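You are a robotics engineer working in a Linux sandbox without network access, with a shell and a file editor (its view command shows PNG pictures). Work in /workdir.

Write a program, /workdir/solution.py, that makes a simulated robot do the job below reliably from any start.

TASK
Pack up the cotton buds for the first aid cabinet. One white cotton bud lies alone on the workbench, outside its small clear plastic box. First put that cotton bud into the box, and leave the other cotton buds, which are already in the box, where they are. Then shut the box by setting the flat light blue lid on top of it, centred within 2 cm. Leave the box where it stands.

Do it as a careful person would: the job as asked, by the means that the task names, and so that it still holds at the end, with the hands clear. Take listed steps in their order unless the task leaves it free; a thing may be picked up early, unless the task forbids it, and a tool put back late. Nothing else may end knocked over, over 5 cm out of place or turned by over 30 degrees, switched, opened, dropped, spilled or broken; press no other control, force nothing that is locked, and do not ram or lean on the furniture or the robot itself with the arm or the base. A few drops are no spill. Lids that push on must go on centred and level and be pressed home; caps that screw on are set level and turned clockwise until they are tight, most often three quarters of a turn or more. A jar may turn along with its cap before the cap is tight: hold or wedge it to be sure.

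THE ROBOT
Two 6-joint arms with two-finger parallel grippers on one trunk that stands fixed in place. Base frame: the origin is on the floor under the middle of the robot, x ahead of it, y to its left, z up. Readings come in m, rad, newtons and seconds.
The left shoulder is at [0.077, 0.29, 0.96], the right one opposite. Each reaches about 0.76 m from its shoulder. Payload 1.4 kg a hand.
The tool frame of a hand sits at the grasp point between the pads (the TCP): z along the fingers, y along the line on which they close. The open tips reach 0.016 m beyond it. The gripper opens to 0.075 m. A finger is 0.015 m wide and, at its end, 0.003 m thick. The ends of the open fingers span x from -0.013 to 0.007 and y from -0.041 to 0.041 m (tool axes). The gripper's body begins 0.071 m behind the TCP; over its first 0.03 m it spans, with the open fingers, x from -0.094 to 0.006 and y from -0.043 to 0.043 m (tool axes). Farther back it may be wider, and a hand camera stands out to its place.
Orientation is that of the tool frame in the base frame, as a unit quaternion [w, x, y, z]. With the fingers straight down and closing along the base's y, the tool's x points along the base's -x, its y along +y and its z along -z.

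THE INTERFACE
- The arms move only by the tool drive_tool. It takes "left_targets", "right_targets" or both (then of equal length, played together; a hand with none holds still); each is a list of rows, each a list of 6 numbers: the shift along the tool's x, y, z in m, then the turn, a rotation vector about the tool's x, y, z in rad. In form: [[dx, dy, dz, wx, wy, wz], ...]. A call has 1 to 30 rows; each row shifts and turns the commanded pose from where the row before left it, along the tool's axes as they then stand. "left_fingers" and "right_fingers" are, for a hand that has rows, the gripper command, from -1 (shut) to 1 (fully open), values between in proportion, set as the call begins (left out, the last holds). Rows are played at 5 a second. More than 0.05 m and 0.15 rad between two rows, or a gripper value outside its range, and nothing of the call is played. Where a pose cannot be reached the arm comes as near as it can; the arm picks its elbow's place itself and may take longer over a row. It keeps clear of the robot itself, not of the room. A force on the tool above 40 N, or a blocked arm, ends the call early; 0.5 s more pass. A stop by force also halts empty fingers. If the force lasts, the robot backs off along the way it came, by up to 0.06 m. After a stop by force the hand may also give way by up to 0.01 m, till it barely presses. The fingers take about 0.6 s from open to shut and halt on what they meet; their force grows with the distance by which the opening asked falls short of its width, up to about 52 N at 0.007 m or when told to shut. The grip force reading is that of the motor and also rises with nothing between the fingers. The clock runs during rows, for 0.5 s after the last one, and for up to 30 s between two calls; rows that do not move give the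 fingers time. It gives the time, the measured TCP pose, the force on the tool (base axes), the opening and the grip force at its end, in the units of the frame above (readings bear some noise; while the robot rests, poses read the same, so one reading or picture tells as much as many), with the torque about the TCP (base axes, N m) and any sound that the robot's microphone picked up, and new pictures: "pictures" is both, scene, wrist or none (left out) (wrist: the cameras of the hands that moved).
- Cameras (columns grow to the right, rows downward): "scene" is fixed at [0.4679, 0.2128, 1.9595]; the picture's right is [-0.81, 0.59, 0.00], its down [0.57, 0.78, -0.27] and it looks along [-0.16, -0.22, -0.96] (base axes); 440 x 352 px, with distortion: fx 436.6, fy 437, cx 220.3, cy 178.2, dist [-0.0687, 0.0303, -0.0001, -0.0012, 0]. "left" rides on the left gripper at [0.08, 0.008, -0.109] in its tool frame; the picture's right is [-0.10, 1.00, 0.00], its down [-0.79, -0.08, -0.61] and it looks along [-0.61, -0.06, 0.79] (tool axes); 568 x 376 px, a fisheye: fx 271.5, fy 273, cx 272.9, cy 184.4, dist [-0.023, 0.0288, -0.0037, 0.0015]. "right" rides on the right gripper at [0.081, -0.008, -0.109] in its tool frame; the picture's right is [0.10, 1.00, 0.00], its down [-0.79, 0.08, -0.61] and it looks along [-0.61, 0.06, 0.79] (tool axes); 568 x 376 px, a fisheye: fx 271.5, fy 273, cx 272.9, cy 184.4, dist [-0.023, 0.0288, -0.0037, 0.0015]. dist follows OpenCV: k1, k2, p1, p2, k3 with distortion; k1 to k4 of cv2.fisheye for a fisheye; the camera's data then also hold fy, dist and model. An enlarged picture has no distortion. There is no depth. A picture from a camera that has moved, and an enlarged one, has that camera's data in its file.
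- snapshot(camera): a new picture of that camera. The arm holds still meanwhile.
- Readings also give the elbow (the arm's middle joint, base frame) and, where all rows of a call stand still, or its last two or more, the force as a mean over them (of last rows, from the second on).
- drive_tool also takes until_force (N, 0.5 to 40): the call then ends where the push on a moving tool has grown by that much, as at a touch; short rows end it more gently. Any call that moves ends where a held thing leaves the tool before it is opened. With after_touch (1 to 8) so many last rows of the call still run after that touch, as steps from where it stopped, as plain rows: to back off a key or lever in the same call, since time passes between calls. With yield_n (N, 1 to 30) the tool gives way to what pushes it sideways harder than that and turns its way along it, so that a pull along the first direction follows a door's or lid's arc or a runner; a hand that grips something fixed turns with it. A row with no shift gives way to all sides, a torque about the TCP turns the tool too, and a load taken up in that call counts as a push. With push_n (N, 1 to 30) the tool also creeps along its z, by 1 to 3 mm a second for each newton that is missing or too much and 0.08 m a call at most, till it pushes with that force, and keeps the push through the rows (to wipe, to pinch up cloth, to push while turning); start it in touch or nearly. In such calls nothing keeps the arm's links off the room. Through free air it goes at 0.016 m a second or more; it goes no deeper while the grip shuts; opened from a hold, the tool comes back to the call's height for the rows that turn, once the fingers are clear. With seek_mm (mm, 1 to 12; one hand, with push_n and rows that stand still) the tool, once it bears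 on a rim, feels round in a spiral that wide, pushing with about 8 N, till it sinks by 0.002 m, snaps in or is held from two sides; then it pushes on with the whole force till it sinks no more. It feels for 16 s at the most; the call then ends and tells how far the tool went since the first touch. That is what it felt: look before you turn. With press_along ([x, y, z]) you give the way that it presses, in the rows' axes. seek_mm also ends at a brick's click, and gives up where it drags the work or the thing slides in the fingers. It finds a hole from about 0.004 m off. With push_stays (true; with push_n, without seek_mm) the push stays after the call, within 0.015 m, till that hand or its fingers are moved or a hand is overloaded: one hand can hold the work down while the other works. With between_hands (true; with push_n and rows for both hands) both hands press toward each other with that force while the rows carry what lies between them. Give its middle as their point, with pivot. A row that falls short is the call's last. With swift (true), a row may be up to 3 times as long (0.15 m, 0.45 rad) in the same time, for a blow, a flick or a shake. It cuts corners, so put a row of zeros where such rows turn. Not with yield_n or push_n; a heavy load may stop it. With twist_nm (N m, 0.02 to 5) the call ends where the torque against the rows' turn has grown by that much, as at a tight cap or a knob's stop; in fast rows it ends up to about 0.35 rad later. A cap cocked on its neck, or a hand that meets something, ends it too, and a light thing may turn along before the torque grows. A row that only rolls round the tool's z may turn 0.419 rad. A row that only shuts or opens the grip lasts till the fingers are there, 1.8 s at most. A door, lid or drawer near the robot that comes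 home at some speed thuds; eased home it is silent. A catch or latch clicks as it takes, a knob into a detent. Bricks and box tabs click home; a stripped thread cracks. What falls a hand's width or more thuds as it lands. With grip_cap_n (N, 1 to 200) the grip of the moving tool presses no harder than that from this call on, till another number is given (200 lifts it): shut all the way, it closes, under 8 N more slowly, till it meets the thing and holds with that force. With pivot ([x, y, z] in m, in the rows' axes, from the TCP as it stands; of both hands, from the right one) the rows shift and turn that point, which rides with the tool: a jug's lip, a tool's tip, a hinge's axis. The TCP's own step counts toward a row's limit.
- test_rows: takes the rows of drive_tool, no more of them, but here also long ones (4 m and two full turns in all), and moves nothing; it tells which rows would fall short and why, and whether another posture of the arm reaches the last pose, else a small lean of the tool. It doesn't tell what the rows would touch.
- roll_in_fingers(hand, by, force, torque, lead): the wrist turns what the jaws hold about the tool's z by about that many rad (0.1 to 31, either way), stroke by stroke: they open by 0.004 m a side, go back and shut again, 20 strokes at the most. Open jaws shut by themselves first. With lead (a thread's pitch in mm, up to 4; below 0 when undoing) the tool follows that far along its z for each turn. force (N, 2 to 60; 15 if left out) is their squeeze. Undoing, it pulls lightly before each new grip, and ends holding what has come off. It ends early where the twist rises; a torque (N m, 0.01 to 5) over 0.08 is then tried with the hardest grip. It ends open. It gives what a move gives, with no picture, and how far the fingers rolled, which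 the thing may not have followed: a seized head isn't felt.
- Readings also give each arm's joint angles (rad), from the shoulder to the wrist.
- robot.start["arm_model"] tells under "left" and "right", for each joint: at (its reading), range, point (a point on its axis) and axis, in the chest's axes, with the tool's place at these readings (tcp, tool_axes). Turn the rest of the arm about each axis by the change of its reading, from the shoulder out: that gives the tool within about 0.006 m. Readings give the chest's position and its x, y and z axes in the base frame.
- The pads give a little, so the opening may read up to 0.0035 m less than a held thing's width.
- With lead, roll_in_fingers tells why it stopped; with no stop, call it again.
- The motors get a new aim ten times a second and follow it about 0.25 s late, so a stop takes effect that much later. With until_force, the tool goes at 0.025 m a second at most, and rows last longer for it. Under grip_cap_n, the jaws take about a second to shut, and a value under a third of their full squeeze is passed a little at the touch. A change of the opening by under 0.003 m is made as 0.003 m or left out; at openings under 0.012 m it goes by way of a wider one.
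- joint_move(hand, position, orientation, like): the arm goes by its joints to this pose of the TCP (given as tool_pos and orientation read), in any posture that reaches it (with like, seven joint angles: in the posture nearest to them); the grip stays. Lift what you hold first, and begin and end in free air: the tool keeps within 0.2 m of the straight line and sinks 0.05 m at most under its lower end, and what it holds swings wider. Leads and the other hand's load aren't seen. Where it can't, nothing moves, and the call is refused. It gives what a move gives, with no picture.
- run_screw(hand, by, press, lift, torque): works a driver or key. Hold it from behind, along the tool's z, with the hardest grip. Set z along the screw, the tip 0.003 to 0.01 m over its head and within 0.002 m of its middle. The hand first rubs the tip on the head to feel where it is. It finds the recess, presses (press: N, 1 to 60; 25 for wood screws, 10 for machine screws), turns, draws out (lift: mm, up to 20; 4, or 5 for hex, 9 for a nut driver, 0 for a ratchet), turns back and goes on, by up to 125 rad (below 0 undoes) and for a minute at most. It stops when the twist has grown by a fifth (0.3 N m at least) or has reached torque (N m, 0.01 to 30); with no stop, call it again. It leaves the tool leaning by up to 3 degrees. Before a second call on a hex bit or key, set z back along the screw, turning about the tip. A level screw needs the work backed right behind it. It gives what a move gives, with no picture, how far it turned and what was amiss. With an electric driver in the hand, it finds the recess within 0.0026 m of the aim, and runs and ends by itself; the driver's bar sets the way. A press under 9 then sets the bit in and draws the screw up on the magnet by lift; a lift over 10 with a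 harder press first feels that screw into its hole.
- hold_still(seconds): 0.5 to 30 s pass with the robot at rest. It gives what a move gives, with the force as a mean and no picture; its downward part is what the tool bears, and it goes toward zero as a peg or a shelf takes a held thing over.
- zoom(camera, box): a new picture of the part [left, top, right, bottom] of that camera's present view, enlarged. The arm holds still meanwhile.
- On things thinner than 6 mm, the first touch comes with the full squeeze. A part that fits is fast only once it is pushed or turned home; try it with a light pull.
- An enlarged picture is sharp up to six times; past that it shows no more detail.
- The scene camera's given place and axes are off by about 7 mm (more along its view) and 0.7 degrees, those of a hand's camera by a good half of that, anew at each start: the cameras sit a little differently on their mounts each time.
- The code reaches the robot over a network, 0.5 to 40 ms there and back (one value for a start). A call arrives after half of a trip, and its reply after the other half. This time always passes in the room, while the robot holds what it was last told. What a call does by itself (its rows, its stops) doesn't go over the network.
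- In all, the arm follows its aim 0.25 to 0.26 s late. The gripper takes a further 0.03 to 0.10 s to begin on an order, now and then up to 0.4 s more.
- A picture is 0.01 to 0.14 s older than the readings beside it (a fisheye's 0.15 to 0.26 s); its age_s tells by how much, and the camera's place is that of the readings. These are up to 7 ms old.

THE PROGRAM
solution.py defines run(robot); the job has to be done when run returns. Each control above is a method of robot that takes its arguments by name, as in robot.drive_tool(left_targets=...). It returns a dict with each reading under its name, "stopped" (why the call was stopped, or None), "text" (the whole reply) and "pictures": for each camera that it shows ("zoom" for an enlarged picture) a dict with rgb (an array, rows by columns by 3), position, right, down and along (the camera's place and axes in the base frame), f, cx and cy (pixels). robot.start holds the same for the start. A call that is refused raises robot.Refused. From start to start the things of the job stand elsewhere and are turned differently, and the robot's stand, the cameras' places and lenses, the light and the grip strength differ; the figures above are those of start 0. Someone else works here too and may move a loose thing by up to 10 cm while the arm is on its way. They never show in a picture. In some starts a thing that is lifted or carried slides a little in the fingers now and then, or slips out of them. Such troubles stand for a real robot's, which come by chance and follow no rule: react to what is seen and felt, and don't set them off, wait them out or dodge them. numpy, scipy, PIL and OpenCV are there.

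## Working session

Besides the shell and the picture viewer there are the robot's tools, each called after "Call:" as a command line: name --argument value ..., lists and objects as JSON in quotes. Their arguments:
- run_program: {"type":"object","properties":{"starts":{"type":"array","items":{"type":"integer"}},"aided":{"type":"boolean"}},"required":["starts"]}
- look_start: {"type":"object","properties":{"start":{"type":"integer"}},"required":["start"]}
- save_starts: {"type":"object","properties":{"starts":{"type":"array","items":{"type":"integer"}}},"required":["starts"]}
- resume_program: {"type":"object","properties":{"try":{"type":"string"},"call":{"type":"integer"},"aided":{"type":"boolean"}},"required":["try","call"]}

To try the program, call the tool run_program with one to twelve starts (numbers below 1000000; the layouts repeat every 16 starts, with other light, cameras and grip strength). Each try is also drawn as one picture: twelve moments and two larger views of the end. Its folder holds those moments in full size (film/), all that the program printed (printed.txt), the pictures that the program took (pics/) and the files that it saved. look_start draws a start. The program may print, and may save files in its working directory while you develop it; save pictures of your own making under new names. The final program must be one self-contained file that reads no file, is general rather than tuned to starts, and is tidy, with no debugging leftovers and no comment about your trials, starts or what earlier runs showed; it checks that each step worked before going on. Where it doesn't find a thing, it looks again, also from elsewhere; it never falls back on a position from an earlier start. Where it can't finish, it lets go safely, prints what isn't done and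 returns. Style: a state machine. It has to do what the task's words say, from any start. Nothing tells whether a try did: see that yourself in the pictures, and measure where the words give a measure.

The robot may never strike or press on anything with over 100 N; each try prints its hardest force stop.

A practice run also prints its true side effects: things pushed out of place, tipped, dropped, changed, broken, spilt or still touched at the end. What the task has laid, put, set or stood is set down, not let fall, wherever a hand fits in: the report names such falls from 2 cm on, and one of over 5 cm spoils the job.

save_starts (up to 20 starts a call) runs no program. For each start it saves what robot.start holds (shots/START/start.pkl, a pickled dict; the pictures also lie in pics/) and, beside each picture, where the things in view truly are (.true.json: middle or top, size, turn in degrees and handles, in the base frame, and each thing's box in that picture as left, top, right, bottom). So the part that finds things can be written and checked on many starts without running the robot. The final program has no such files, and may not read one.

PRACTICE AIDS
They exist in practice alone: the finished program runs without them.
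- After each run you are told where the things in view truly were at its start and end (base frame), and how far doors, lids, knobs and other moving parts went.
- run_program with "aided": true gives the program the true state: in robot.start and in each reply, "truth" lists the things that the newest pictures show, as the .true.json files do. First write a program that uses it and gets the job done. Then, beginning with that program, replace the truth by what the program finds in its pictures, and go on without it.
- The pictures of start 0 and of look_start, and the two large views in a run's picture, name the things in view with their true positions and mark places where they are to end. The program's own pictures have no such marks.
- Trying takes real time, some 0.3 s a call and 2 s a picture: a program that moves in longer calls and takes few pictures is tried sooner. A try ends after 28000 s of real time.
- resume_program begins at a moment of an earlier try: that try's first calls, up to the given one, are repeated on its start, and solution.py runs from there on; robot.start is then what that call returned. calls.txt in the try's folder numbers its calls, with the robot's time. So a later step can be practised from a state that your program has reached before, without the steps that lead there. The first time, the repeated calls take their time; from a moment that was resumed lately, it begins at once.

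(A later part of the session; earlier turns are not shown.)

```bash
cd /workdir && cat parts/50_arm* parts/60_plan*
```

```text
# ---------------------------------------------------------------- the arms

TIPS = pose(position=(0.007, 0, 0.0145))    # the lowest corner of leaning fingers, in the tool frame
TIPS_WIDER = 0.00325                        # how much farther apart the tips' middles are than the pads
FULL_OPENING = 0.075
TRAIL = np.array([[-5, -17, -10, -6, -5, -4],    # how far each joint trails its command going backwards
                  [5, 12, 4, 6, 5, 4]]) * 1e-3   # and going forwards (rad)


class Trouble(Exception):
    """A step did not go as it should."""


def tips_reading(reply, side):
    w, x, y, z = reply[side + "_orientation"]
    return pose(Rotation.from_quat([x, y, z, w]).as_matrix(), reply[side + "_tool_pos"]) @ TIPS


def straight(start, goal, shift, swing):
    """Poses from start to goal in equal steps no longer than the given ones."""
    step = difference(goal, start)
    count = int(max(np.linalg.norm(step[:3]) / shift, np.linalg.norm(step[3:]) / swing)) + 1
    return [nudged(start, step * (index + 1) / count) for index in range(count)]


class Chain:
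    """The kinematics of an arm, from its joint angles to its finger tips."""

    def __init__(self, start, side):
        model = start["arm_model"][side]
        limits = np.array(model["range"])
        moving = limits[:, 1] > limits[:, 0]
        chest = pose(np.transpose(start["chest axes"]), start["chest position"])
        self.limits = limits[moving]
        self.home = np.array(model["at"])[moving]
        self.points = apply(chest, model["point"])[moving]
        self.axes = unit(np.array(model["axis"])[moving] @ chest[:3, :3].T)
        self.tips = tips_reading(start, side)

    def forward(self, angles):
        """The pose of the tips and its Jacobian."""
        frame, axes, points = np.eye(4), [], []
        for rotation, axis, point in zip(turn(self.axes * (angles - self.home)[:, None]), self.axes, self.points):
            axes.append(frame[:3, :3] @ axis)
            points.append(apply(frame, point))
            frame = frame @ pose(rotation, point - rotation @ point)
        tips = frame @ self.tips
        return tips, np.hstack([np.cross(axes, tips[:3, 3] - np.array(points)), axes]).T

    def inverse(self, goal, angles=None):
        """Joint angles for a pose of the tips, or None if it is out of reach."""
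        angles = self.home if angles is None else angles
        for _ in range(30):
            tips, jacobian = self.forward(angles)
            error = difference(goal, tips)
            if np.abs(error).max() < 1e-5:
                return angles
            step = np.linalg.solve(jacobian.T @ jacobian + 1e-6 * np.eye(6), jacobian.T @ error)
            angles = np.clip(angles + step * min(1, 0.4 / np.abs(step).max()), *self.limits.T)
        return None

    def slack(self, poses):
        """How far the joints stay from their limits along these poses (rad); 0 if one is out of reach."""
        angles, least = None, np.inf
        for goal in poses:
            angles = self.inverse(goal, angles)
            if angles is None:
                return 0.0
            room = np.minimum(angles - self.limits[:, 0], self.limits[:, 1] - angles)
            room[2] = min(0.75 * (angles[2] - self.limits[2, 0]), 0.5 * (self.limits[2, 1] - angles[2]))
            least = min(least, room.min())
        return least

    def stretch(self, goal):
        """How much too straight the elbow is at that pose for fine moves (rad)."""
        angles = self.inverse(goal)
        return np.inf if angles is None else max(0.0, 1.2 - angles[2])


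def finger_tips(view, hand, opening):
    """Where the tips of the open fingers lie in the camera's frame, judged by their outline, or None."""
    grey = view.rgb.mean(axis=-1)
    corners = []
    for side in (-1, 1):
        left, top = (view.pixels(apply(hand, [-0.003, side * (opening + TIPS_WIDER) / 2, 0])) - (40, 50)).astype(int)
        patch = grey[max(top, 0):top + 100, max(left, 0):left + 80]
        if patch.shape != (100, 80):
            return None
        patch = cv2.resize(patch, None, fx=4, fy=4, interpolation=cv2.INTER_CUBIC)
        labels, _ = ndimage.label(patch < np.percentile(patch, (3, 70)).mean())
        finger = labels == np.bincount(labels[-1], labels[-1] > 0).argmax()
        row = finger.any(axis=1).argmax()
        if not 8 < row < 340 or not 12 < finger[row + 30].sum() < 100:
            return None
        corners.append([left + (np.flatnonzero(finger[row + 30]).mean() + 0.5) / 4 - 0.5, top + row / 4 - 0.5])
    rays = view.rays(corners) @ hand[:3, :3]
    rays /= rays[:, 2:]
    middle = view.pose[:3, 3] + hand[:3, :3] @ rays.mean(axis=0) * (opening + TIPS_WIDER) / (rays[1, 1] - rays[0, 1])
    if abs(rays[1, 0] - rays[0, 0]) > 0.025 or np.linalg.norm(middle - hand[:3, 3]) > 0.015:
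        return None
    return np.linalg.inv(view.pose) @ pose(hand[:3, :3], middle)


class Arm:
    """One arm with its camera. All poses are those of the finger tips."""

    def __init__(self, robot, side):
        self.robot, self.side = robot, side
        self.chain = Chain(robot.start, side)
        self.read(robot.start)
        self.command = self.reading
        self.offset = np.zeros(6)    # from the reading to the pose on the map
        self.mount = None            # the tips in the camera's frame

    def read(self, reply):
        self.reading = tips_reading(reply, self.side)
        self.opening = reply[self.side + "_grip_width"]
        self.angles = list(reply[self.side + "_joint angles"])

    @property
    def pose(self):
        return nudged(self.reading, self.offset)

    def aim(self, goal):
        """What the arm must read to be at that pose on the map."""
        return nudged(goal, -self.offset)

    def play(self, commands, opening=None, **options):
        rows = []
        for command in commands:
            step = TIPS @ np.linalg.inv(self.command) @ command @ np.linalg.inv(TIPS)
            rows.append([*step[:3, 3].tolist(), *turn_vector(step[:3, :3]).tolist()])
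            self.command = command
        if opening is not None:
            options[self.side + "_fingers"] = float(np.clip(2 * opening / FULL_OPENING - 1, -1, 1))
        for first in range(0, len(rows), 30):
            reply = self.robot.drive_tool(**{self.side + "_targets": rows[first:first + 30]}, **options)
            self.read(reply)
            if reply["stopped"] or "out of reach" in reply["text"]:
                self.command = self.reading
                raise Trouble(f"the {self.side} arm stopped short: {reply['stopped'] or 'out of reach'}")

    def move(self, *goals, pace=0.025, **options):
        commands = [self.command]
        for goal in goals:
            commands += straight(commands[-1], self.aim(goal), pace, min(5 * pace, 0.12))
        self.play(commands[1:] + commands[-1:], **options)

    def rest_at(self, goal):
        """Names a pose outright, in free air, so that the command is known exactly again."""
        tool = self.aim(goal) @ np.linalg.inv(TIPS)
        x, y, z, w = Rotation.from_matrix(tool[:3, :3]).as_quat().tolist()
        self.read(self.robot.joint_move(hand=self.side, position=tool[:3, 3].tolist(), orientation=[w, x, y, z], like=self.angles))
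        self.command = self.aim(goal)

    def grip(self, opening, **options):
        self.play([self.command] * 7, opening, **options)

    def glide(self, goal, steps=7):
        """An exact straight move. Each joint's command leads by what its friction holds it back,
        and half of what is still missing after a step is added to the steps that follow."""
        whole = difference(self.aim(goal), self.reading)
        way = []
        for share in np.linspace(0, 1, steps + 1):
            way.append(self.chain.inverse(nudged(self.reading, whole * share), way[-1] if way else None))
            if way[-1] is None:
                raise Trouble(f"the {self.side} arm cannot reach its goal")
        travel = way[-1] - way[0]
        lead, extra = np.where(travel > 0, TRAIL[1], TRAIL[0]) * (np.abs(travel) > 0.002), np.zeros(6)
        for angles in way[1:]:
            self.play(straight(self.command, nudged(self.chain.forward(angles + lead)[0], extra), 0.01, 0.05))
            extra += 0.5 * difference(self.chain.forward(angles)[0], self.reading)
            extra[:3] = np.clip(extra[:3], -0.006, 0.006)

    def is_at(self, goal, sideways, upwards):
        error = difference(goal, self.pose)
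        return np.hypot(*error[:2]) < sideways and abs(error[2]) < upwards and np.linalg.norm(error[3:]) < 0.014

    def settle(self, goal, sideways, upwards):
        """Glides to the goal till the tips are within so much of it."""
        for steps in (7, 4, 4, 4, 4):
            if not self.is_at(goal, sideways, upwards):
                self.glide(goal, steps)

    def picture(self):
        """The hand camera's view, placed by the readings and the known offset."""
        self.play([self.command], pictures="none")
        view = View(self.robot.snapshot(camera=self.side)["pictures"][self.side])
        self.nominal = np.linalg.inv(view.pose) @ self.reading
        view.pose = self.pose @ np.linalg.inv(self.nominal if self.mount is None else self.mount)
        return view

    def close_up(self, view, points, margin=6):
        """An enlarged picture of these points, from where the view was taken."""
        picture = self.robot.zoom(camera=self.side, box=frame_around(view, points, margin))["pictures"]["zoom"]
        close = View(picture, view.gains)
        close.pose = view.pose @ self.nominal @ np.linalg.inv(self.reading) @ close.pose
        return close

    def find_tips(self):
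        """With the fingers open over a light ground, learns where they are for the camera."""
        view = self.picture()
        hand = view.pose @ self.nominal
        tips = apply(hand, [[0, -0.055, 0], [0, 0.055, 0]])
        close = self.close_up(view, tips)
        found = finger_tips(close, hand, self.opening)
        if found is not None:
            self.mount = np.linalg.inv(view.pose) @ close.pose @ found
        return found is not None

    def locate(self, view, bench):
        """Places a fresh view on the map by the grain of the wood, and corrects the arm's offset. Tells if it could."""
        placed = bench.place(view)
        if placed:
            self.offset = difference(view.pose @ (self.nominal if self.mount is None else self.mount), self.reading)
        return placed

    def look(self, bench):
        view = self.picture()
        if not self.locate(view, bench):
            raise Trouble(f"the {self.side} hand cannot tell where it is")
        return view
# ---------------------------------------------------------------- choosing grips and ways

CARRY = 0.04    # how high above the bench top things are carried
TOUCH = 0.0013  # how high the tips are above the bench top when the pads touch it


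def stood_off(hand, back=0.025, up=0.08):
    """The hand above and behind that pose, from where its camera sees what it is to grip."""
    return pose(hand[:3, :3], hand[:3, 3] + unit(hand[:3, 0] * (1, 1, 0)) * back + (0, 0, up))


def choose_grip(arms, clutter, thing, goal, depth, slides, opening, tried):
    """The arm, the grip in the thing's frame and the turn of thing and goal that best suit reach and room.

    The choice is added to those tried; one that keeps coming back makes way for another."""
    body, table = hand_body(opening), clutter.points[0, 0, 2]
    options = []
    for start, end, lean, slide in itertools.product((thing, thing @ HALF_TURN), (goal, goal @ HALF_TURN), range(10, 55, 5), slides):
        grip = pose(hand_rotation(0, np.radians(lean)), (slide, 0, -depth))
        pick, place = start @ grip, end @ grip
        leans = np.degrees(np.arcsin([-pick[2, 0], -place[2, 0]]))
        if leans.max() < 37:
            risk = sum(clutter.risk([hand, raised(hand, 0.02), stood_off(hand)], body) for hand in (pick, place))
            options.append((risk + 12 * abs(slide) + 0.02 * abs(lean - 25), start, end, grip))
    best, least = None, np.inf
    for (cost, start, end, grip), arm in itertools.product(sorted(options, key=lambda option: option[0]), arms):
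        if cost >= least:
            break
        pick, place = start @ grip, end @ grip
        above = [pose(hand[:3, :3], (*hand[:2, 3], table + CARRY + 0.01)) for hand in (pick, place)]
        poses = [stood_off(pick), pick] + straight(*above, 0.08, 0.5) + [place, stood_off(place)]
        slack = arm.chain.slack([arm.aim(hand) for hand in poses])
        repeats = sum(other is arm and np.linalg.norm(difference(hand, place)[3:]) < 0.13 for other, hand in tried)
        cost += 6 * max(0, 0.75 - slack) + 0.3 * (arm.mount is None) + 0.5 * max(0, repeats - 1)
        if slack > 0.2:
            cost += 4 * arm.chain.stretch(arm.aim(place))
            if cost < least:
                best, least = (arm, start, end, grip), cost
    if best is None:
        raise Trouble("neither arm reaches both the thing and its place")
    tried.append((best[0], best[2] @ best[3]))
    return best


def choose_way(arm, clutter, goal, load=None):
    """Poses that lead the arm to the goal clear of other things, and keep a load low and over the bench."""
    body = hand_body(arm.opening) if load is None else np.vstack([hand_body(arm.opening), load])
    whole = difference(goal, arm.pose)
    aside = (-0.1, -0.05, 0, 0.05, 0.1)
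    options = []
    for x, y, z, share in itertools.product(aside, aside, (0, 0.05), (0, 0.5, 1)):
        via = nudged(arm.pose, np.r_[whole[:3] / 2 + (x, y, z), whole[3:] * share])
        poses = straight(arm.pose, via, 0.02, 0.2) + straight(via, goal, 0.02, 0.2)
        length = np.linalg.norm(np.diff([arm.pose[:3, 3], via[:3, 3], goal[:3, 3]], axis=0), axis=1).sum()
        cost = length + 0.02 * abs(share - 0.5) + 0.04 * len(poses) * clutter.risk(poses, body)
        if load is not None:
            cost += 6 * z + clutter.overhang(poses, load)
        options.append((cost, via, poses))
    for _, via, poses in sorted(options, key=lambda option: option[0]):
        if arm.chain.slack([arm.aim(hand) for hand in poses[::2] + [goal]]) > 0.12:
            return via, goal
    raise Trouble(f"the {arm.side} arm finds no way")


def low_corner(corner):
    """A corner of the skirt's lower edge, in the frame of the lid."""
    return np.array([*corner, -2]) * LID / 2


def hooked(seat, corner, outside, depth, rise):
    """The lid tipped towards one corner, whose skirt is so far outside its seat and so deep below the box's rim.

    The corners next to that one are higher by rise."""
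    low = low_corner(corner)
    tip = turn([-corner[1] * rise / LID[1], corner[0] * rise / LID[0], 0])
    return seat @ pose(tip, low + (*(outside * np.array(corner)), LID_SKIRT - depth)) @ pose(position=-low)
```

```bash
cd /workdir && cat parts/70_job*
```

```text
# ---------------------------------------------------------------- the job

PARK = {"left": (0.27, 0.47, 1.0), "right": (0.27, -0.47, 1.0)}
LOOKOUTS = ((0.42, -0.08), (0.42, 0.14), (0.56, 0.03), (0.42, 0.34), (0.56, 0.24), (0.42, -0.28))
SEATED = BOX[2] + LID[2] - LID_SKIRT    # how high the top of the shut lid is
BUD_OPENING = 0.016
BUD_RELEASE = 0.007                     # how far above the floor the opening fingers just clear the other buds
MOST_TROUBLES = 12
MOST_HOOKINGS = 3
HOOK_DEPTH = 0.0045                     # how far below the box's rim the lid's hooked corner is held
RISE = 0.009                            # how much higher than that corner the next corners are held
PLAY = 0.0008                           # between the skirt and the box, on each side


class Job:
    """A state machine: each state is a method that returns the next one."""

    def __init__(self, robot):
        self.robot = robot
        self.arms = [Arm(robot, side) for side in PARK]
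        self.parked = set()
        self.seen = self.clutter = None
        self.box = None           # where the box was last seen
        self.doubted = None       # where it was expected when a hand camera missed it
        self.lid_home = None      # where the lid last lay on the bench
        self.others = 0           # how many buds the box holds without the lone one
        self.brought = False      # whether the lone bud has been over the box
        self.bud_in = False
        self.hookings = 0
        self.shut_at = None       # where the lid was left on the box
        self.tried = []           # the grips chosen for the thing in hand
        self.arm = None           # the arm at work
        self.origin = None        # where it took what it holds
        self.width = 0.0          # how wide that thing is
        self.shape = None         # points on that thing
        self.held = None          # that thing, in the frame of the tips
        self.goal = None          # where that thing is to go
        self.corner = None        # the corner of the lid that goes onto the box first
        self.drawn = None         # the least that this corner has been outside its seat, along and across

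    def run(self):
        state, troubles = self.survey, 0
        while state is not None:
            try:
                state = state()
            except (Trouble, self.robot.Refused) as trouble:
                print("Trouble:", trouble)
                troubles += 1
                state = self.recover if troubles < MOST_TROUBLES else self.give_up if troubles == MOST_TROUBLES else self.report

    # ---- states

    def survey(self):
        self.park()
        self.seen = Survey(self.robot, self.seen)
        if self.missing():
            return self.look_around
        return self.decide

    def look_around(self):
        """Looks for what the scene camera does not show with a hand camera, from one place after another."""
        seen = self.seen
        hints = [thing[:2, 3] for thing in (seen.box, self.box) if thing is not None]
        for spot in hints[:1] + list(LOOKOUTS):
            arm = self.look_at(spot)
            if arm is None:
                continue
            view = arm.picture()
            if not arm.locate(view, seen.bench):
                continue
            if seen.lid is None:
                seen.seek_lid(view)
            if seen.height != seen.bench.height:
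                return self.survey
            seen.seek_buds(view, spot, 0.16, arm.close_up)
            if not self.missing():
                break
        return self.decide

    def decide(self):
        seen = self.seen
        if seen.lid is None:
            raise Trouble("the lid is not to be seen")
        if not self.covered():
            if seen.box is None:
                raise Trouble("the box is not to be seen")
            self.box = seen.box
        self.clutter = Clutter(seen.bench, self.box, seen.lid)
        if self.covered():
            if self.shut_at is not None and apart(seen.lid, self.shut_at) < 0.005:
                return self.report
            self.shut_at = None
            return self.pick_lid
        self.shut_at = None
        if self.bud_counted_in() or (self.brought and not seen.loose):
            self.bud_in = True
            return self.pick_lid
        if not seen.loose:
            raise Trouble("the lone cotton bud is not to be seen")
        self.bud_in, self.others = False, max(self.others, len(seen.boxed))
        return self.pick_bud

    def pick_bud(self):
        seen = self.seen
        bud = seen.loose[len(self.tried) % len(seen.loose)]
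        place = raised(free_place(self.box, seen.boxed), BUD_RELEASE)
        depth = BUD[2] / 2 - TOUCH
        arm, bud, self.goal, grip = choose_grip(self.arms, self.clutter, bud, place, depth, [0], BUD_OPENING, self.tried)
        bud = self.bud_near(self.approach(arm, bud @ grip), bud)
        arm.move(raised(bud @ grip, 0.025), pace=0.015, opening=BUD_OPENING)
        bud = self.bud_near(arm.look(seen.bench), bud)
        arm.settle(raised(bud @ grip, 0.012), 0.002, 0.003)
        for push in (0.002, 0.003, 0.004):
            arm.glide(raised(bud @ grip, -push))
            view = arm.look(seen.bench)
            if arm.pose[2, 3] < (bud @ grip)[2, 3] + 0.0005:
                break
        bud, match = fit_white(view, bud, *BUD_HALF, 4, 2)
        if match < 0.7 or abs(apply(np.linalg.inv(arm.pose), bud[:3, 3])[1]) > 0.006:
            raise Trouble("the cotton bud is not between the fingers")
        self.origin, self.width, self.shape = raised(arm.pose, 0.003), 0.0, BUD_AXIS[::12]
        along = apply(np.linalg.inv(bud), arm.pose[:3, 3])[0]
        arm.grip(0, grip_cap_n=20)
        self.held = np.linalg.inv(pose(position=(along, 0, 0)) @ grip)
        arm.glide(self.at_height(arm.pose, CARRY), steps=3)
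        self.check_bud(arm.look(seen.bench))
        return self.carry_bud

    def carry_bud(self):
        """Brings the bud in over a long side of the box, where it could not catch on the rim if it fell."""
        arm = self.arm
        above = self.at_height(self.hand_for(self.goal), CARRY)
        sides = [nudged(above, np.r_[self.box[:3, 1] * side * (BOX[1] / 2 + 0.02), 0, 0, 0]) for side in (-1, 1)]
        load, body = apply(self.held, self.shape), hand_body(0)
        self.carry(min(sides, key=lambda hand: self.clutter.risk([hand], body) + self.clutter.overhang([hand], load)))
        self.check_bud(arm.look(self.seen.bench), sure=False)
        self.brought = True
        arm.move(self.at_height(self.hand_for(self.goal), CARRY), pace=0.01)
        return self.lay_bud

    def lay_bud(self):
        arm, seen = self.arm, self.seen
        self.check_box(arm.look(seen.bench))
        for _ in range(5):
            arm.settle(self.at_height(self.hand_for(self.goal), BOX[2] + 0.007), 0.001, 0.002)
            self.check_bud(arm.look(seen.bench), sure=False)
            if arm.is_at(self.at_height(self.hand_for(self.goal), BOX[2] + 0.007), 0.0015, 0.003):
                break
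        arm.settle(raised(self.hand_for(self.goal), 0.006), 0.0012, 0.003)
        self.check_bud(arm.look(seen.bench), sure=False)
        arm.settle(self.hand_for(self.goal), 0.0015, 0.0015)
        self.check_bud(arm.look(seen.bench))
        bud = arm.pose @ self.held
        if not in_box(bud, self.box) or bud[2, 3] > self.goal[2, 3] + 0.005:
            raise Trouble("the cotton bud does not go down into the box")
        arm.grip(0.015)
        self.origin, self.tried, self.bud_in = None, [], True
        return self.survey

    def pick_lid(self):
        """Takes the lid for the box. If it lies badly on the box, it is laid aside first."""
        seen = self.seen
        aside = self.covered() and self.lid_home is not None
        place = self.lid_home if aside else raised(self.box, SEATED)
        depth, slides = LID[2] - 0.002, np.arange(-0.032, 0.033, 0.008)
        arm, lid, self.goal, grip = choose_grip(self.arms, self.clutter, seen.lid, place, depth, slides, FULL_OPENING, self.tried)
        lid = self.lid_near(self.approach(arm, lid @ grip), lid, 0.005, (12, 6, 3))
        if self.is_seated(lid):
            self.shut_at = lid
            return self.survey
        arm.move(raised(lid @ grip, 0.025), pace=0.015)
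        lid = self.lid_near(arm.look(seen.bench), lid, 0.005, (8, 4, 3))
        arm.settle(raised(lid @ grip, 0.012), 0.0015, 0.003)
        arm.settle(lid @ grip, 0.003, 0.001)
        self.origin, self.width, self.shape = arm.pose, LID[1], LID_TOP - (0, 0, LID[2])
        arm.grip(0, grip_cap_n=25)
        self.held = np.linalg.inv(arm.pose) @ lid
        self.held[1, 3] = 0
        self.check_lid(arm.look(seen.bench))
        arm.glide(self.at_height(arm.pose, CARRY), steps=3)
        self.check_lid(arm.look(seen.bench))
        if aside:
            self.origin = self.hand_for(self.goal)
            return self.recover
        if tilt_of(lid) < 0.05:
            self.lid_home = lid
        return self.carry_lid

    def carry_lid(self):
        arm = self.arm
        self.carry(self.hand_for(self.goal))
        view = arm.look(self.seen.bench)
        self.check_lid(view)
        self.check_box(view, apply(arm.pose @ self.held, LID_BLOCK))
        hands = {corner: self.hand_for(hooked(self.goal, corner, 0, 0, RISE)) for corner in ((-1, -1), (-1, 1))}
        self.corner = max(hands, key=lambda corner: arm.chain.slack([arm.aim(hands[corner])]))
        self.drawn = np.full(2, -PLAY)
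        return self.hook_lid if self.hookings < MOST_HOOKINGS else self.lay_lid

    def hook_lid(self):
        """Tips the lid and lowers the skirt of one corner outside the box."""
        self.hookings += 1
        self.bring_lid(hooked(self.goal, self.corner, 0.0025, -0.005, RISE), 0.0015, 0.0025)
        self.bring_lid(hooked(self.goal, self.corner, 0.0025, HOOK_DEPTH, RISE), 0.0015, 0.001)
        return self.draw_lid

    def draw_lid(self):
        """Draws the hooked corner snug against the box."""
        for _ in range(3):
            if not self.is_hooked():
                break
            snug = self.draw(HOOK_DEPTH, RISE)
            if snug and self.is_hooked():
                return self.lower_lid
        return self.hook_again

    def lower_lid(self):
        self.draw(LID_SKIRT, 0)
        proud = apply(self.off_goal(), LID_CORNERS)[:, 2].max()
        return self.release_lid if proud < 0.0035 else self.hook_again

    def hook_again(self):
        """The second attempt follows at once; before any other, the box is looked at anew."""
        if self.hookings > 1:
            raise Trouble("the lid does not go down over the box")
        return self.hook_lid

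    def lay_lid(self):
        """The last resort: sets the lid down level on the middle of the box."""
        self.bring_lid(raised(self.goal, LID_SKIRT + 0.005), 0.001, 0.002)
        self.arm.glide(self.hand_for(raised(self.goal, 0.003)))
        return self.release_lid

    def release_lid(self):
        arm = self.arm
        lid = arm.pose @ self.held
        arm.grip(FULL_OPENING)
        self.origin = None
        arm.move(raised(arm.pose, 0.03), pace=0.01)
        lid = self.lid_near(arm.look(self.seen.bench), lid, 0.005, (12, 6, 3))
        if not self.is_seated(lid) and self.hookings < MOST_HOOKINGS:
            raise Trouble("the lid does not sit right on the box")
        self.shut_at = lid
        return self.survey

    def recover(self):
        self.put_back()
        return self.survey

    def give_up(self):
        self.put_back()
        self.park()
        return self.report

    def report(self):
        if not self.bud_in:
            print("Not done: the lone cotton bud is not in the box.")
        if self.shut_at is None:
            print("Not done: the lid does not shut the box.")
        elif not self.is_seated(self.shut_at):
            print("Not quite done: the lid lies on the box, but its skirt is not down all round.")
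        elif self.bud_in:
            print("Done: the cotton bud is in the box and the lid is on.")

    # ---- what the states share

    def covered(self):
        """Whether the lid lies or leans on the box."""
        if self.box is None or self.seen.lid is None:
            return False
        return inset(apply(self.seen.lid, LID_TOP), self.box, BOX).max() > 0.003

    def bud_counted_in(self):
        """Whether the box holds one bud more, and either it was laid there or none lies about."""
        return 0 < self.others < len(self.seen.boxed) and (self.bud_in or not self.seen.loose)

    def missing(self):
        """Whether something that the next step needs has not been seen."""
        seen = self.seen
        if seen.lid is None or self.covered():
            return seen.lid is None
        return not self.bud_counted_in() and (not seen.loose or seen.row < FULL_ROW - BUD[1])

    def is_seated(self, lid):
        return abs(lid[2, 3] - self.seen.height - SEATED) < 0.0015 and tilt_of(lid) < 0.03

    def is_hooked(self):
        low = low_corner(self.corner)
        return (apply(self.off_goal(), low) - low)[2] < LID_SKIRT - 0.002

    def off_goal(self):
        """The held thing in the frame of its goal."""
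        return np.linalg.inv(self.goal) @ self.arm.pose @ self.held

    def hand_for(self, place):
        """Where the hand has to be for the held thing to be at that place."""
        return place @ np.linalg.inv(self.held)

    def at_height(self, hand, height):
        return raised(hand, self.seen.height + height - hand[2, 3])

    def park(self, but=None):
        for arm in self.arms:
            if arm is but or arm.side in self.parked:
                continue
            goal = nudged(pose(hand_rotation(0, 0.3), PARK[arm.side]), arm.offset)
            if self.clutter is not None and arm.pose[2, 3] < self.seen.height + TALLEST:
                self.withdraw(arm)
                arm.move(*choose_way(arm, self.clutter, goal), pace=0.04)
            else:
                arm.move(goal, pace=0.04)
            arm.rest_at(goal)
            self.parked.add(arm.side)

    def withdraw(self, arm):
        clear = self.at_height(arm.pose, max(arm.pose[2, 3] - self.seen.height, CARRY + 0.01))
        for back in (0.025, 0.05, 0.08):
            away = self.at_height(stood_off(clear, back), max(clear[2, 3] - self.seen.height, 0.09))
            if arm.chain.slack([arm.aim(away)]) > 0.15:
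                break
        arm.move(clear, away, pace=0.015)

    def carry(self, hand):
        """Carries the held thing to above where the hand would set it down."""
        way = choose_way(self.arm, self.clutter, self.at_height(hand, CARRY), apply(self.held, self.shape))
        self.arm.move(*way, pace=0.02)

    def bring_lid(self, place, sideways, upwards):
        """Brings the held lid to within so much of that place, as the hand camera sees it."""
        arm = self.arm
        for _ in range(3):
            arm.settle(self.hand_for(place), sideways, upwards)
            self.check_lid(arm.look(self.seen.bench))
            if arm.is_at(self.hand_for(place), sideways + 0.0005, upwards + 0.0005):
                break

    def draw(self, depth, rise):
        """Draws the hooked corner a little farther than it has been, since the light box gives way.

        Tells whether it still bears on the box both ways."""
        arm, low = self.arm, low_corner(self.corner)
        arm.glide(self.hand_for(hooked(self.goal, self.corner, self.drawn - 0.0009, depth, rise)))
        self.check_lid(arm.look(self.seen.bench))
        outside = (apply(self.off_goal(), low) - low)[:2] * self.corner
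        self.drawn = np.minimum(self.drawn, outside)
        return np.all(outside < self.drawn + 0.0006)

    def put_back(self):
        """Sets down what the arm may hold where it took it."""
        origin, self.origin = self.origin, None
        if origin is None:
            return
        arm = self.arm
        if abs(arm.opening - self.width) < 0.01:
            arm.move(self.at_height(arm.pose, CARRY), pace=0.01)
            self.carry(origin)
            arm.locate(arm.picture(), self.seen.bench)
            arm.settle(raised(origin, 0.012), 0.002, 0.003)
            arm.glide(origin)
        arm.grip(arm.opening + 0.016)

    def look_at(self, spot):
        """Brings a hand camera over that spot, high above all things. Returns its arm, or None if none reaches."""
        height = self.seen.height + TALLEST + 0.02
        for arm, lean in itertools.product(sorted(self.arms, key=lambda arm: -spot[1] * PARK[arm.side][1]), (20, 30)):
            way = unit(np.subtract(spot, arm.chain.points[0, :2]))
            hand = pose(hand_rotation(np.arctan2(way[1], way[0]), np.radians(lean)), (*(spot - 0.06 * way), height))
            if arm.chain.slack(straight(arm.reading, arm.aim(hand), 0.05, 0.3)) > 0.2:
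                self.park(but=arm)
                self.parked.discard(arm.side)
                arm.move(hand, pace=0.04, opening=FULL_OPENING)
                return arm
        return None

    def approach(self, arm, pick):
        """Brings the open hand to where it sees the thing, and returns that view."""
        self.park(but=arm)
        self.parked.discard(arm.side)
        self.arm = arm
        arm.move(*choose_way(arm, self.clutter, stood_off(pick)), pace=0.04, opening=FULL_OPENING)
        for lower in (0.01, 0.02, 0.03):
            if arm.mount is not None or arm.find_tips():
                break
            arm.look(self.seen.bench)
            arm.move(raised(stood_off(pick), -lower))
        return arm.look(self.seen.bench)

    def bud_near(self, view, bud):
        bud, match = fit_bud(view, bud, 8, 4)
        if match < 0.75:
            raise Trouble("the cotton bud is no longer where it was")
        return bud

    def lid_near(self, view, lid, spread, reaches):
        lid, sides = fit_lid(view, lid, (spread,) * 3 + (10 * spread,) * 3, reaches)
        if np.sort(sides)[1] < 0.3 or sides.mean() < 0.45:
            raise Trouble("the lid is not where it should be")
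        return lid

    def check_bud(self, view, sure=True):
        """Sees how the bud sits in the fingers. In front of other buds it shows poorly."""
        expected = self.arm.pose @ self.held
        bud, match = fit_white(view, expected, *BUD_HALF, 10, 1)
        if self.arm.opening < 0.0008:
            raise Trouble("the cotton bud is not in the fingers")
        if match > 0.8:
            self.held = np.linalg.inv(self.arm.pose) @ bud
        elif sure and (match < 0.45 or apart(bud, expected) > 0.004):
            raise Trouble("the cotton bud has shifted in the fingers")

    def check_lid(self, view):
        if abs(self.arm.opening - LID[1]) > 0.005:
            raise Trouble("the lid is not in the fingers")
        self.held = np.linalg.inv(self.arm.pose) @ self.lid_near(view, self.arm.pose @ self.held, 0.005, (16, 6, 3))

    def check_box(self, view, cover=None):
        """A box that was missed before and then found unmoved is merely hard to see from here."""
        if self.doubted is not None and apart(self.doubted, self.box) < 0.003:
            return
        if not box_stands(view, self.seen.boxed, cover):
            self.doubted = self.box
            raise Trouble("the box is no longer where it was")


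def run(robot):
    Job(robot).run()
```

```bash
cd /workdir && cat parts/40_clutter* parts/45_survey* && cat dev/tail_dev.py dev/build.sh dev/ed.py dev/sum.py dev/sv.py dev/t42.py
```

```text
# ---------------------------------------------------------------- keeping clear of other things

VOXEL = 0.003
TALLEST = 0.12


class Clutter:
    """The room that other things may take up: whatever hides the wood from the scene camera."""

    def __init__(self, bench, box, lid):
        self.points = level_grid((*MIDDLE, bench.height), REACH, VOXEL)
        wood = cv2.morphologyEx(bench.wood.astype(np.uint8), cv2.MORPH_OPEN, disc(2))
        labels, _ = ndimage.label(wood)
        wood = (labels == np.bincount(labels.ravel(), wood.ravel()).argmax()).astype(np.uint8)
        top = cv2.fillConvexPoly(np.zeros_like(wood), cv2.convexHull(cv2.findNonZero(wood)), 1)
        box_block = None if box is None else apply(box, np.vstack([SQUARE * BOX, SQUARE * BOX + (0, 0, BOX[2])]))
        for block in (box_block, None if lid is None else apply(lid, LID_BLOCK)):
            if block is not None:
                cv2.fillConvexPoly(wood, cv2.convexHull(np.int32(np.round(bench.pixels(block)))), 1)
        hidden = cv2.morphologyEx(1 - wood, cv2.MORPH_OPEN, disc(4))
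        self.top = sample(cv2.erode(top, disc(8)), bench.pixels(self.points)) > 0
        solid = [self.top]
        for level in np.arange(0, TALLEST, VOXEL):
            solid.append(solid[-1] & (sample(hidden, bench.pixels(self.points + (0, 0, level))) > 0))
        solid = np.stack(solid[1:] + 10 * [np.zeros_like(self.top)], axis=-1)
        if box is not None:
            solid[inset(self.points, box, BOX) > 0, :int(BOX[2] / VOXEL) + 1] = True
        self.gaps = ndimage.distance_transform_edt(~solid) * VOXEL

    def cells(self, points):
        return np.moveaxis((points - self.points[0, 0]) / VOXEL, -1, 0)

    def risk(self, poses, body):
        """How closely a body comes to things in these poses. Nearness low down counts most, being surest."""
        cells = self.cells(np.array([apply(place, body) for place in poses]))
        gaps = ndimage.map_coordinates(self.gaps, cells, order=1, cval=1.0, mode="nearest")
        return (np.exp(-gaps / 0.005 - np.maximum(cells[2], 0) * VOXEL / 0.06)).sum(axis=1).mean()

    def overhang(self, poses, body):
        """The share of a body that is not above the bench top in these poses."""
        cells = self.cells(np.array([apply(place, body) for place in poses]))
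        return 1 - ndimage.map_coordinates(self.top.astype(float), cells[:2], order=0).mean()


def hand_body(opening):
    """Points on the fingers, the gripper and its camera, in the frame of the tips."""
    points = []
    for back in (0, 0.008, 0.016, 0.025, 0.035, 0.045, 0.057, 0.07):
        outer = opening / 2 + np.interp(back, (0, 0.02, 0.07), (0.003, 0.006, 0.028))
        xs = np.linspace(-0.011 - 1.3 * back, 0.115 * back, 3 + int(back / 0.012))
        points += itertools.product(xs, (-outer, outer), [-back])
    points += itertools.product(np.linspace(-0.1, 0, 5), np.linspace(-0.06, 0.06, 5), [-0.085])
    points += itertools.product((0.055, 0.095), (-0.03, 0, 0.03), (-0.14, -0.11))
    return np.array(points)
# ---------------------------------------------------------------- what is where

ROUGH_HEIGHT = 0.79    # of a workbench, till it has been measured


class Survey:
    """The bench and the things of the job, as the scene camera shows them with the arms out of the way."""

    def __init__(self, robot, before):
        self.robot = robot
        self.wide = View(robot.snapshot(camera="scene")["pictures"]["scene"])
        self.gauged = before is not None and before.gauged
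        self.height = before.height if self.gauged else ROUGH_HEIGHT
        self.bench = self.lid = self.box = None
        self.boxed, self.row = [], 0.0    # the buds in the box, and how wide their row is
        self.loose = []                   # the other buds, the plainest first
        self.seek_lid(self.wide)
        self.map_bench()

    def close_up(self, view, points, margin):
        picture = self.robot.zoom(camera="scene", box=frame_around(view, points, margin))["pictures"]["zoom"]
        return View(picture, view.gains)

    def map_bench(self):
        points = level_grid((*MIDDLE, self.height), REACH, 0.01)
        pixels = self.wide.pixels(points)
        wood = points[ndimage.binary_opening(wood_coloured(sample(self.wide.rgb, pixels)), iterations=2)]
        views = [self.wide]
        for middle in level_grid((*MIDDLE, self.height), (0.09, 0.27), 0.18).reshape(-1, 3):
            tile = wood[np.abs(wood - middle).max(axis=1) < 0.11]
            if len(tile) > 40:
                views.append(self.close_up(self.wide, tile, 4))
        self.bench = BenchMap(views, self.height)
        self.seek_buds(self.bench, MIDDLE, REACH, lambda _, points, margin: self.close_up(self.wide, points, margin))

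    def seek_lid(self, view):
        """Finds the lid. As it lies flat at first, its size then tells the height of the bench top."""
        lid = find_lid(view, self.height + 2 * LID[2], 0.25)
        if lid is None:
            return
        close, reach = (self.close_up(view, apply(lid, LID_BLOCK), 12), 20) if view is self.wide else (view, 10)
        lid, sides = fit_lid(close, lid, (0.02, 0.02, 0.05, 1e-5, 1e-5, 0.1), (reach, 6, 3))
        if self.gauged and (abs(lid[2, 3] - self.height - LID[2]) > 0.003 or np.sort(sides)[1] < 0.6):
            lid, sides = fit_lid(close, lid, (0.01, 0.01, 0.01, 0.1, 0.1, 0.1), (reach, reach // 2, 6, 3))
        if np.sort(sides)[1] < (0.3 if self.gauged else 0.6):
            return
        self.lid = lid
        if not self.gauged:
            scale = (view.eye[2] - lid[2, 3] + LID[2]) / (view.eye[2] - self.height)
            self.gauged, self.height = True, self.wide.eye[2] - scale * (self.wide.eye[2] - self.height)

    def seek_buds(self, view, middle, reach, close_up):
        buds = find_buds(view, (*middle, self.height + BUD[2] / 2), reach)
        box = box_around(buds, self.height)[0] if self.box is None else self.box
        if box is not None and np.all(np.abs(box[:2, 3] - middle) < np.subtract(reach, 0.06)):
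            self.seek_box(close_up(view, apply(box, SQUARE * BOX * 1.4), 6), box)
        for bud in buds:
            if self.box is None or not in_box(bud, self.box, 0.003):
                bud = rested(bud, view.eye, self.height, self.box, self.lid)
                if self.lies_clear(bud) and not any(same_line(bud, other) for other in self.loose):
                    self.loose.append(bud)
        self.loose = [bud for bud in self.loose if self.box is None or not in_box(bud, self.box, 0.003)]

    def seek_box(self, close, guess):
        """Finds the box by the row of buds that it holds, and by its rim as far as that row leaves it play."""
        buds = find_buds(close, guess[:3, 3] + (0, 0, BOX_FLOOR + BUD[2] / 2), 0.07)
        box, row = box_around(buds, self.height)
        if box is None:
            return
        play = max(0.001, (FULL_ROW - row) / 2)
        box = fit_rim(close, box, (min(play, 0.004), play))
        boxed = [bud for bud in buds if in_box(bud, box)]
        if len(boxed) > len(self.boxed):
            self.box, self.boxed, self.row = box, boxed, row

    def lies_clear(self, bud):
        """Whether a bud has the bench top or the lid beside it, and so is no mark on another thing, nor the lid's edge."""
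        if self.lid is not None and np.abs(inset(apply(bud, BUD_AXIS[20:-20]), self.lid, LID)).max() < 0.004:
            return False
        beside = sample(self.bench.rgb, self.bench.pixels(apply(bud, BUD_AXIS + [[(0, -0.006, 0)], [(0, 0.006, 0)]])))
        return np.mean(wood_coloured(beside) | lid_coloured(beside)) > 0.4

# ---- development logging only
import pickle as _pickle, traceback as _tb, time as _time
np.set_printoptions(precision=2,suppress=True,linewidth=200)
_out=None;_log=[];_now=[0,0]
def _fmt(d): return np.round(np.r_[d[:3]*1000,np.degrees(d[3:])],2)
def _p(T): return None if T is None else _fmt(np.r_[T[:3,3],turn_vector(T[:3,:3])])
def _say(*a): print('[%d %.0fs]'%tuple(_now),*a,file=_out,flush=True)
def _note(tag,data): _log.append(("note",{"tag":tag},data))
class _Logged:
    def __init__(s, robot):
        s._r = robot; s.start = robot.start; s.Refused = robot.Refused; _log.append(("start", {}, robot.start))
    def __getattr__(s, name):
        def call(**kw):
            _now[0]+=1
            r = getattr(s._r, name)(**kw); _log.append((name, kw, r)); _now[1]=r.get('time',_now[1])
            if r.get('stopped') or 'out of reach' in r['text']: _say('STOPPED',r['stopped'])
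            for k in r:
                if 'sound' in k or 'heard' in k: _say('SOUND',r[k])
            return r
        return call
def _wrap(cls,name,after=None,before=None):
    f=getattr(cls,name) if cls else globals()[name]
    def g(*a,**k):
        b=before(*a,**k) if before else None
        r=f(*a,**k)
        if after: after(r,b,*a,**k)
        return r
    g.__name__=name
    setattr(cls,name,g) if cls else globals().__setitem__(name,g)
for _n in 'survey look_around decide pick_bud carry_bud lay_bud pick_lid carry_lid hook_lid draw_lid lower_lid hook_again lay_lid release_lid recover give_up report'.split():
    if hasattr(Job,_n): _wrap(Job,_n,before=lambda s,_n=_n:_say('==',_n))
_wrap(Job,'decide',before=lambda s:_say('  h',s.seen.height,'lid',_p(s.seen.lid),'box',_p(s.seen.box),'row %.1f'%(s.seen.row*1e3),'boxed',[round(float(apply(np.linalg.inv(s.seen.box),b[:3,3])[1])*1e3,1) for b in s.seen.boxed],'loose',[_p(b) for b in s.seen.loose]))
_match=[0]
_wrap(BenchMap,'refine',lambda r,b,*a:_match.__setitem__(0,r))
_wrap(Arm,'locate',lambda _,b,s,r,bench,**k:(_say('  look %.2f'%_match[0],'off',_fmt(s.offset),'d',_fmt(s.offset-b),'z %.1f'%((s.pose[2,3]-bench.height)*1e3),'w',s.opening),_note('view',(r.pose,r.gains,s.pose))),lambda s,*a,**k:s.offset.copy())
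_wrap(Arm,'find_tips',lambda r,b,s:_say('  tips',r,_fmt(difference(s.mount,s.nominal)) if r else ''))
_wrap(Arm,'glide',lambda r,b,s,goal,*a,**k:(_say('  glide',_fmt(difference(goal,b[0])),'err',_fmt(difference(s.pose,goal))),_note('glide',(s.side,b[1],s.aim(goal),s.reading,b[2],k))),lambda s,*a,**k:(s.pose,s.reading,None))
_wrap(None,'choose_grip',lambda r,b,*a:_say('  grip',r[0].side,'yaw %.0f -> %.0f'%(np.degrees(yaw_of(r[1])),np.degrees(yaw_of(r[2]))),'lean %.0f slide %.0f'%(np.degrees(np.arcsin(-r[3][2,0])),r[3][0,3]*1e3),'cpu %.1f'%(_time.process_time()-b)),lambda *a:_time.process_time())
_wrap(None,'choose_way',lambda r,b,arm,c,goal,load=None:_say('  way',_fmt(difference(r[0],nudged(arm.pose,difference(goal,arm.pose)/2)))))
_wrap(None,'fit_white',lambda r,b,v,f,p,sh,al,ac:ac and (al!=2 or ac!=1) and _say('  white %.2f'%r[1],len(p),_fmt(np.r_[(np.linalg.inv(f)@r[0])[:3,3],0,0,yaw_of(np.linalg.inv(f)@r[0])])[[0,1,5]]))
_wrap(None,'fit_lid',lambda r,b,v,l,*a:_say('  lid',_p(r[0]),'d',_fmt(difference(r[0],l)),r[1]))
_wrap(Job,'check_lid',lambda r,b,s,v:_say('  lid-goal',_p(np.linalg.inv(s.goal)@s.arm.pose@s.held)))
def _truth(name):
    for n,k,r in reversed(_log):
        if n=='snapshot' and 'truth' in r:
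            t=r['truth'];t=t if isinstance(t,list) else t['things']
            return [x for x in t if x['name']==name]
    return []
def _rel(s,name):
    me=((s.arm.pose@s.held)[:3,3]-s.box[:3,3])*1e3-(0,0,LID[2]*500*('lid' in name))
    b,t=_truth('cotton bud box'),_truth(name)
    if b and t:
        t=max(t,key=lambda x:x['centre'][2]);tr=(np.array(t['centre'])-[*b[0]['centre'][:2],0.78])*1e3
        if np.abs(me[:2]).max()<20: _say('  REL',name[-3:],'me',me,'true',tr,'bias',me-tr,'tilt',t['tilt'],'box',b[0]['centre'],b[0]['yaw'],b[0]['tilt'])
_wrap(Job,'check_lid',lambda r,b,s,v:_rel(s,'cotton bud box lid'))
_wrap(Job,'check_bud',lambda r,b,s,v,**k:_rel(s,'cotton bud'))
_wrap(None,'fit_rim',lambda r,b,v,box,reach:(_say('  rim',_p(np.linalg.inv(box)@r)[[0,1,5]],_p(r)[[0,1,5]]),_note('rim',(dict(v.__dict__),box,reach))))
_wrap(None,'box_stands',lambda r,b,*a:_say('  stands',r))
_wrap(Trouble,'__init__',before=lambda s,*a:_say('TROUBLE',*a))
_run = run
def run(robot):
    global _out
    _out=open('out.txt','w')
    try: _run(_Logged(robot))
    finally: _pickle.dump(_log, open("log.pkl", "wb"))
#!/bin/bash
# usage: build.sh tail.py   -> solution.py = parts + tail + logging
cd /workdir
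python - "$@" <<'PY'
import glob,sys
s='\n\n'.join(open(f).read().strip('\n')+'\n' for f in sorted(glob.glob('parts/*.py')))
for f in sys.argv[1:]: s+='\n\n'+open(f).read()
open('solution.py','w').write(s)
PY
def sub(f,a,b,cnt=1):
    s=open(f).read(); assert a in s,(f,a); open(f,'w').write(s.replace(a,b,cnt))
def between(f,a,b,new):
    s=open(f).read(); i=s.index(a); j=s.index(b,i) if b else len(s); open(f,'w').write(s[:i]+new+s[j:])
J='parts/70_job.py';F='parts/30_find.py';A='parts/50_arm.py';S='parts/45_survey.py';P='parts/60_plan.py';T='dev/tail_dev.py';M='parts/20_map.py';C='parts/40_clutter.py';G='parts/10_geometry.py'
import sys,glob,re,os,pickle,numpy as np
for d in sorted(sum((glob.glob('/workdir/runs/%s_*'%a) for a in sys.argv[1:]),[]),key=os.path.getmtime):
    if not os.path.exists(d+'/out.txt'): print(d,'no log');continue
    L=open(d+'/out.txt').read().splitlines()
    st=[l.split('== ')[1] for l in L if '== ' in l]
    short={'survey':'S','decide':'','look_around':'LA','pick_bud':'pb','carry_bud':'','lay_bud':'lb','pick_lid':'pl','carry_lid':'c','hook_lid':'h','draw_lid':'d','lower_lid':'lo','hook_again':'AGAIN','lay_lid':'LAY','release_lid':'r','recover':'REC','report':'end'}
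    looks=[float(l.split('look ')[1][:4]) for l in L if '  look ' in l]
    sh=[np.array(l.rsplit('[',1)[1].rstrip(']').split(),float) for l in L if '  lid [' in l]
    wh=[float(l.split('white ')[1][:4]) for l in L if '  white ' in l and ' 960 ' not in l and ' 2535 ' not in l]
    print(os.path.basename(d),L[-1].split(']')[0][1:],' '.join(filter(None,(short.get(s,s) for s in st))),'| look>=%.2f'%min(looks or [0]),'lidmin %.2f'%min([s.min() for s in sh] or [0]),'box',wh)
    ge=np.array([np.array(l.rsplit('[',1)[1].rstrip(']').split(),float) for l in L if '  glide' in l]).reshape(-1,6)
    print('    ',' | '.join(re.sub(r'\s+',' ',l.split('] ',1)[1]).replace(' cpu',';').split(';')[0].strip() for l in L if '  grip' in l),'| glides',len(ge),'med err',np.median(abs(ge[:,:3]),axis=0).round(1))
    for l in L:
        if 'TROUBLE' in l or 'STOPPED' in l or 'SOUND' in l: print('    ',l[:200])
    rel=[l for l in L if 'REL lid' in l];i=[k for k,l in enumerate(L) if '== hook_lid' in l]
    if i: print('     draws',[re.sub(r'\s+',' ',l.split('true ')[1].split(' bias')[0]) for l in L[i[-1]:] if 'REL lid' in l] or sum('  glide' in l for l in L[i[-1]:]))
"""surveys of a run with the truth beside them"""
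import sys,pickle,re,numpy as np
run=sys.argv[1];lo=int(sys.argv[2]) if len(sys.argv)>2 else 0;hi=int(sys.argv[3]) if len(sys.argv)>3 else 9999
L=pickle.load(open('runs/'+run+'/log.pkl','rb'));n=-1;ev=[]
for name,k,d in L:
    if name!='note': n+=1
    if name=='snapshot' and k['camera']=='scene' and 'truth' in d:
        t=d['truth'];t=t if isinstance(t,list) else t['things']
        f=lambda x:'%s y%.0f t%s'%([int(round(c*1000)) for c in x['centre']],x.get('yaw',0),x.get('tilt'))
        buds=[x for x in t if x['name']=='cotton bud' and abs(x['centre'][2]-0.784)>0.0005]
        ev.append((n-.5,'TRUE '+'; '.join(x['name'][-4:]+' '+f(x) for x in buds+[x for x in t if x['name'] in('cotton bud box','cotton bud box lid','bandage roll')])))
for l in open('runs/'+run+'/out.txt'):
    if re.search(sys.argv[4] if len(sys.argv)>4 else r'  h |TROUBLE|== look_a|  grip|white',l):
        l=re.sub(r'\s+',' ',l).replace('array(','').replace('[ ','[');l=re.sub(r'(\.\d)\d+',r'\1',l) if '  white' not in l and ' white' not in l else l
        ev.append((int(l[1:].split()[0]),l[:260]))
for n,l in sorted(ev,key=lambda e:e[0]):
    if lo<=n<=hi: print(l)
exec(open('dev/load.py').read())
np.set_printoptions(precision=1,suppress=True,linewidth=200)
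import re
for run in sorted(sum((glob.glob('runs/'+a) for a in sys.argv[1:]),[])):
    L=pickle.load(open(run+'/log.pkl','rb'));out=open(run+'/out.txt').read().splitlines()
    lows=[(int(l[1:].split()[0]),'again' in ' '.join(out[i:i+8])) for i,l in enumerate(out) if '== lower_lid' in l]
    calls=[];gl={}
    for name,k,d in L:
        if name!='note': calls.append((name,k,d))
        elif k['tag']=='glide': gl[len(calls)-1]=d
    for n,fail in lows:
        e=min(m for m in gl if m>n);side,r0,aim,r1,_,_=gl[e];whole=difference(aim,r0)
        p=[l for l in out if l.startswith('[%d '%n) and 'lid-goal' in l][0];v=np.array(p.rsplit('[',1)[1].rstrip(']').split(),float)
        corner=np.array([np.sign(v[4]),-np.sign(v[3])]);yaw=-np.pi/2 if side=='left' else np.pi/2
        R=turn([0,0,yaw]);N=e-n;dev=[]
        for i in range(1,N+1):
            d=difference(tips_reading(calls[n+i][2],side),nudged(r0,whole*i/N));dev.append(np.r_[-(d[:3]@R)[:2]*corner,d[2]]*1e3)
        dev=np.array(dev);print(run[9:],side[0],corner.astype(int),'FAIL' if fail else '    ','along',dev[:,0],'across',dev[:,1],'z',dev[:,2].round())
```

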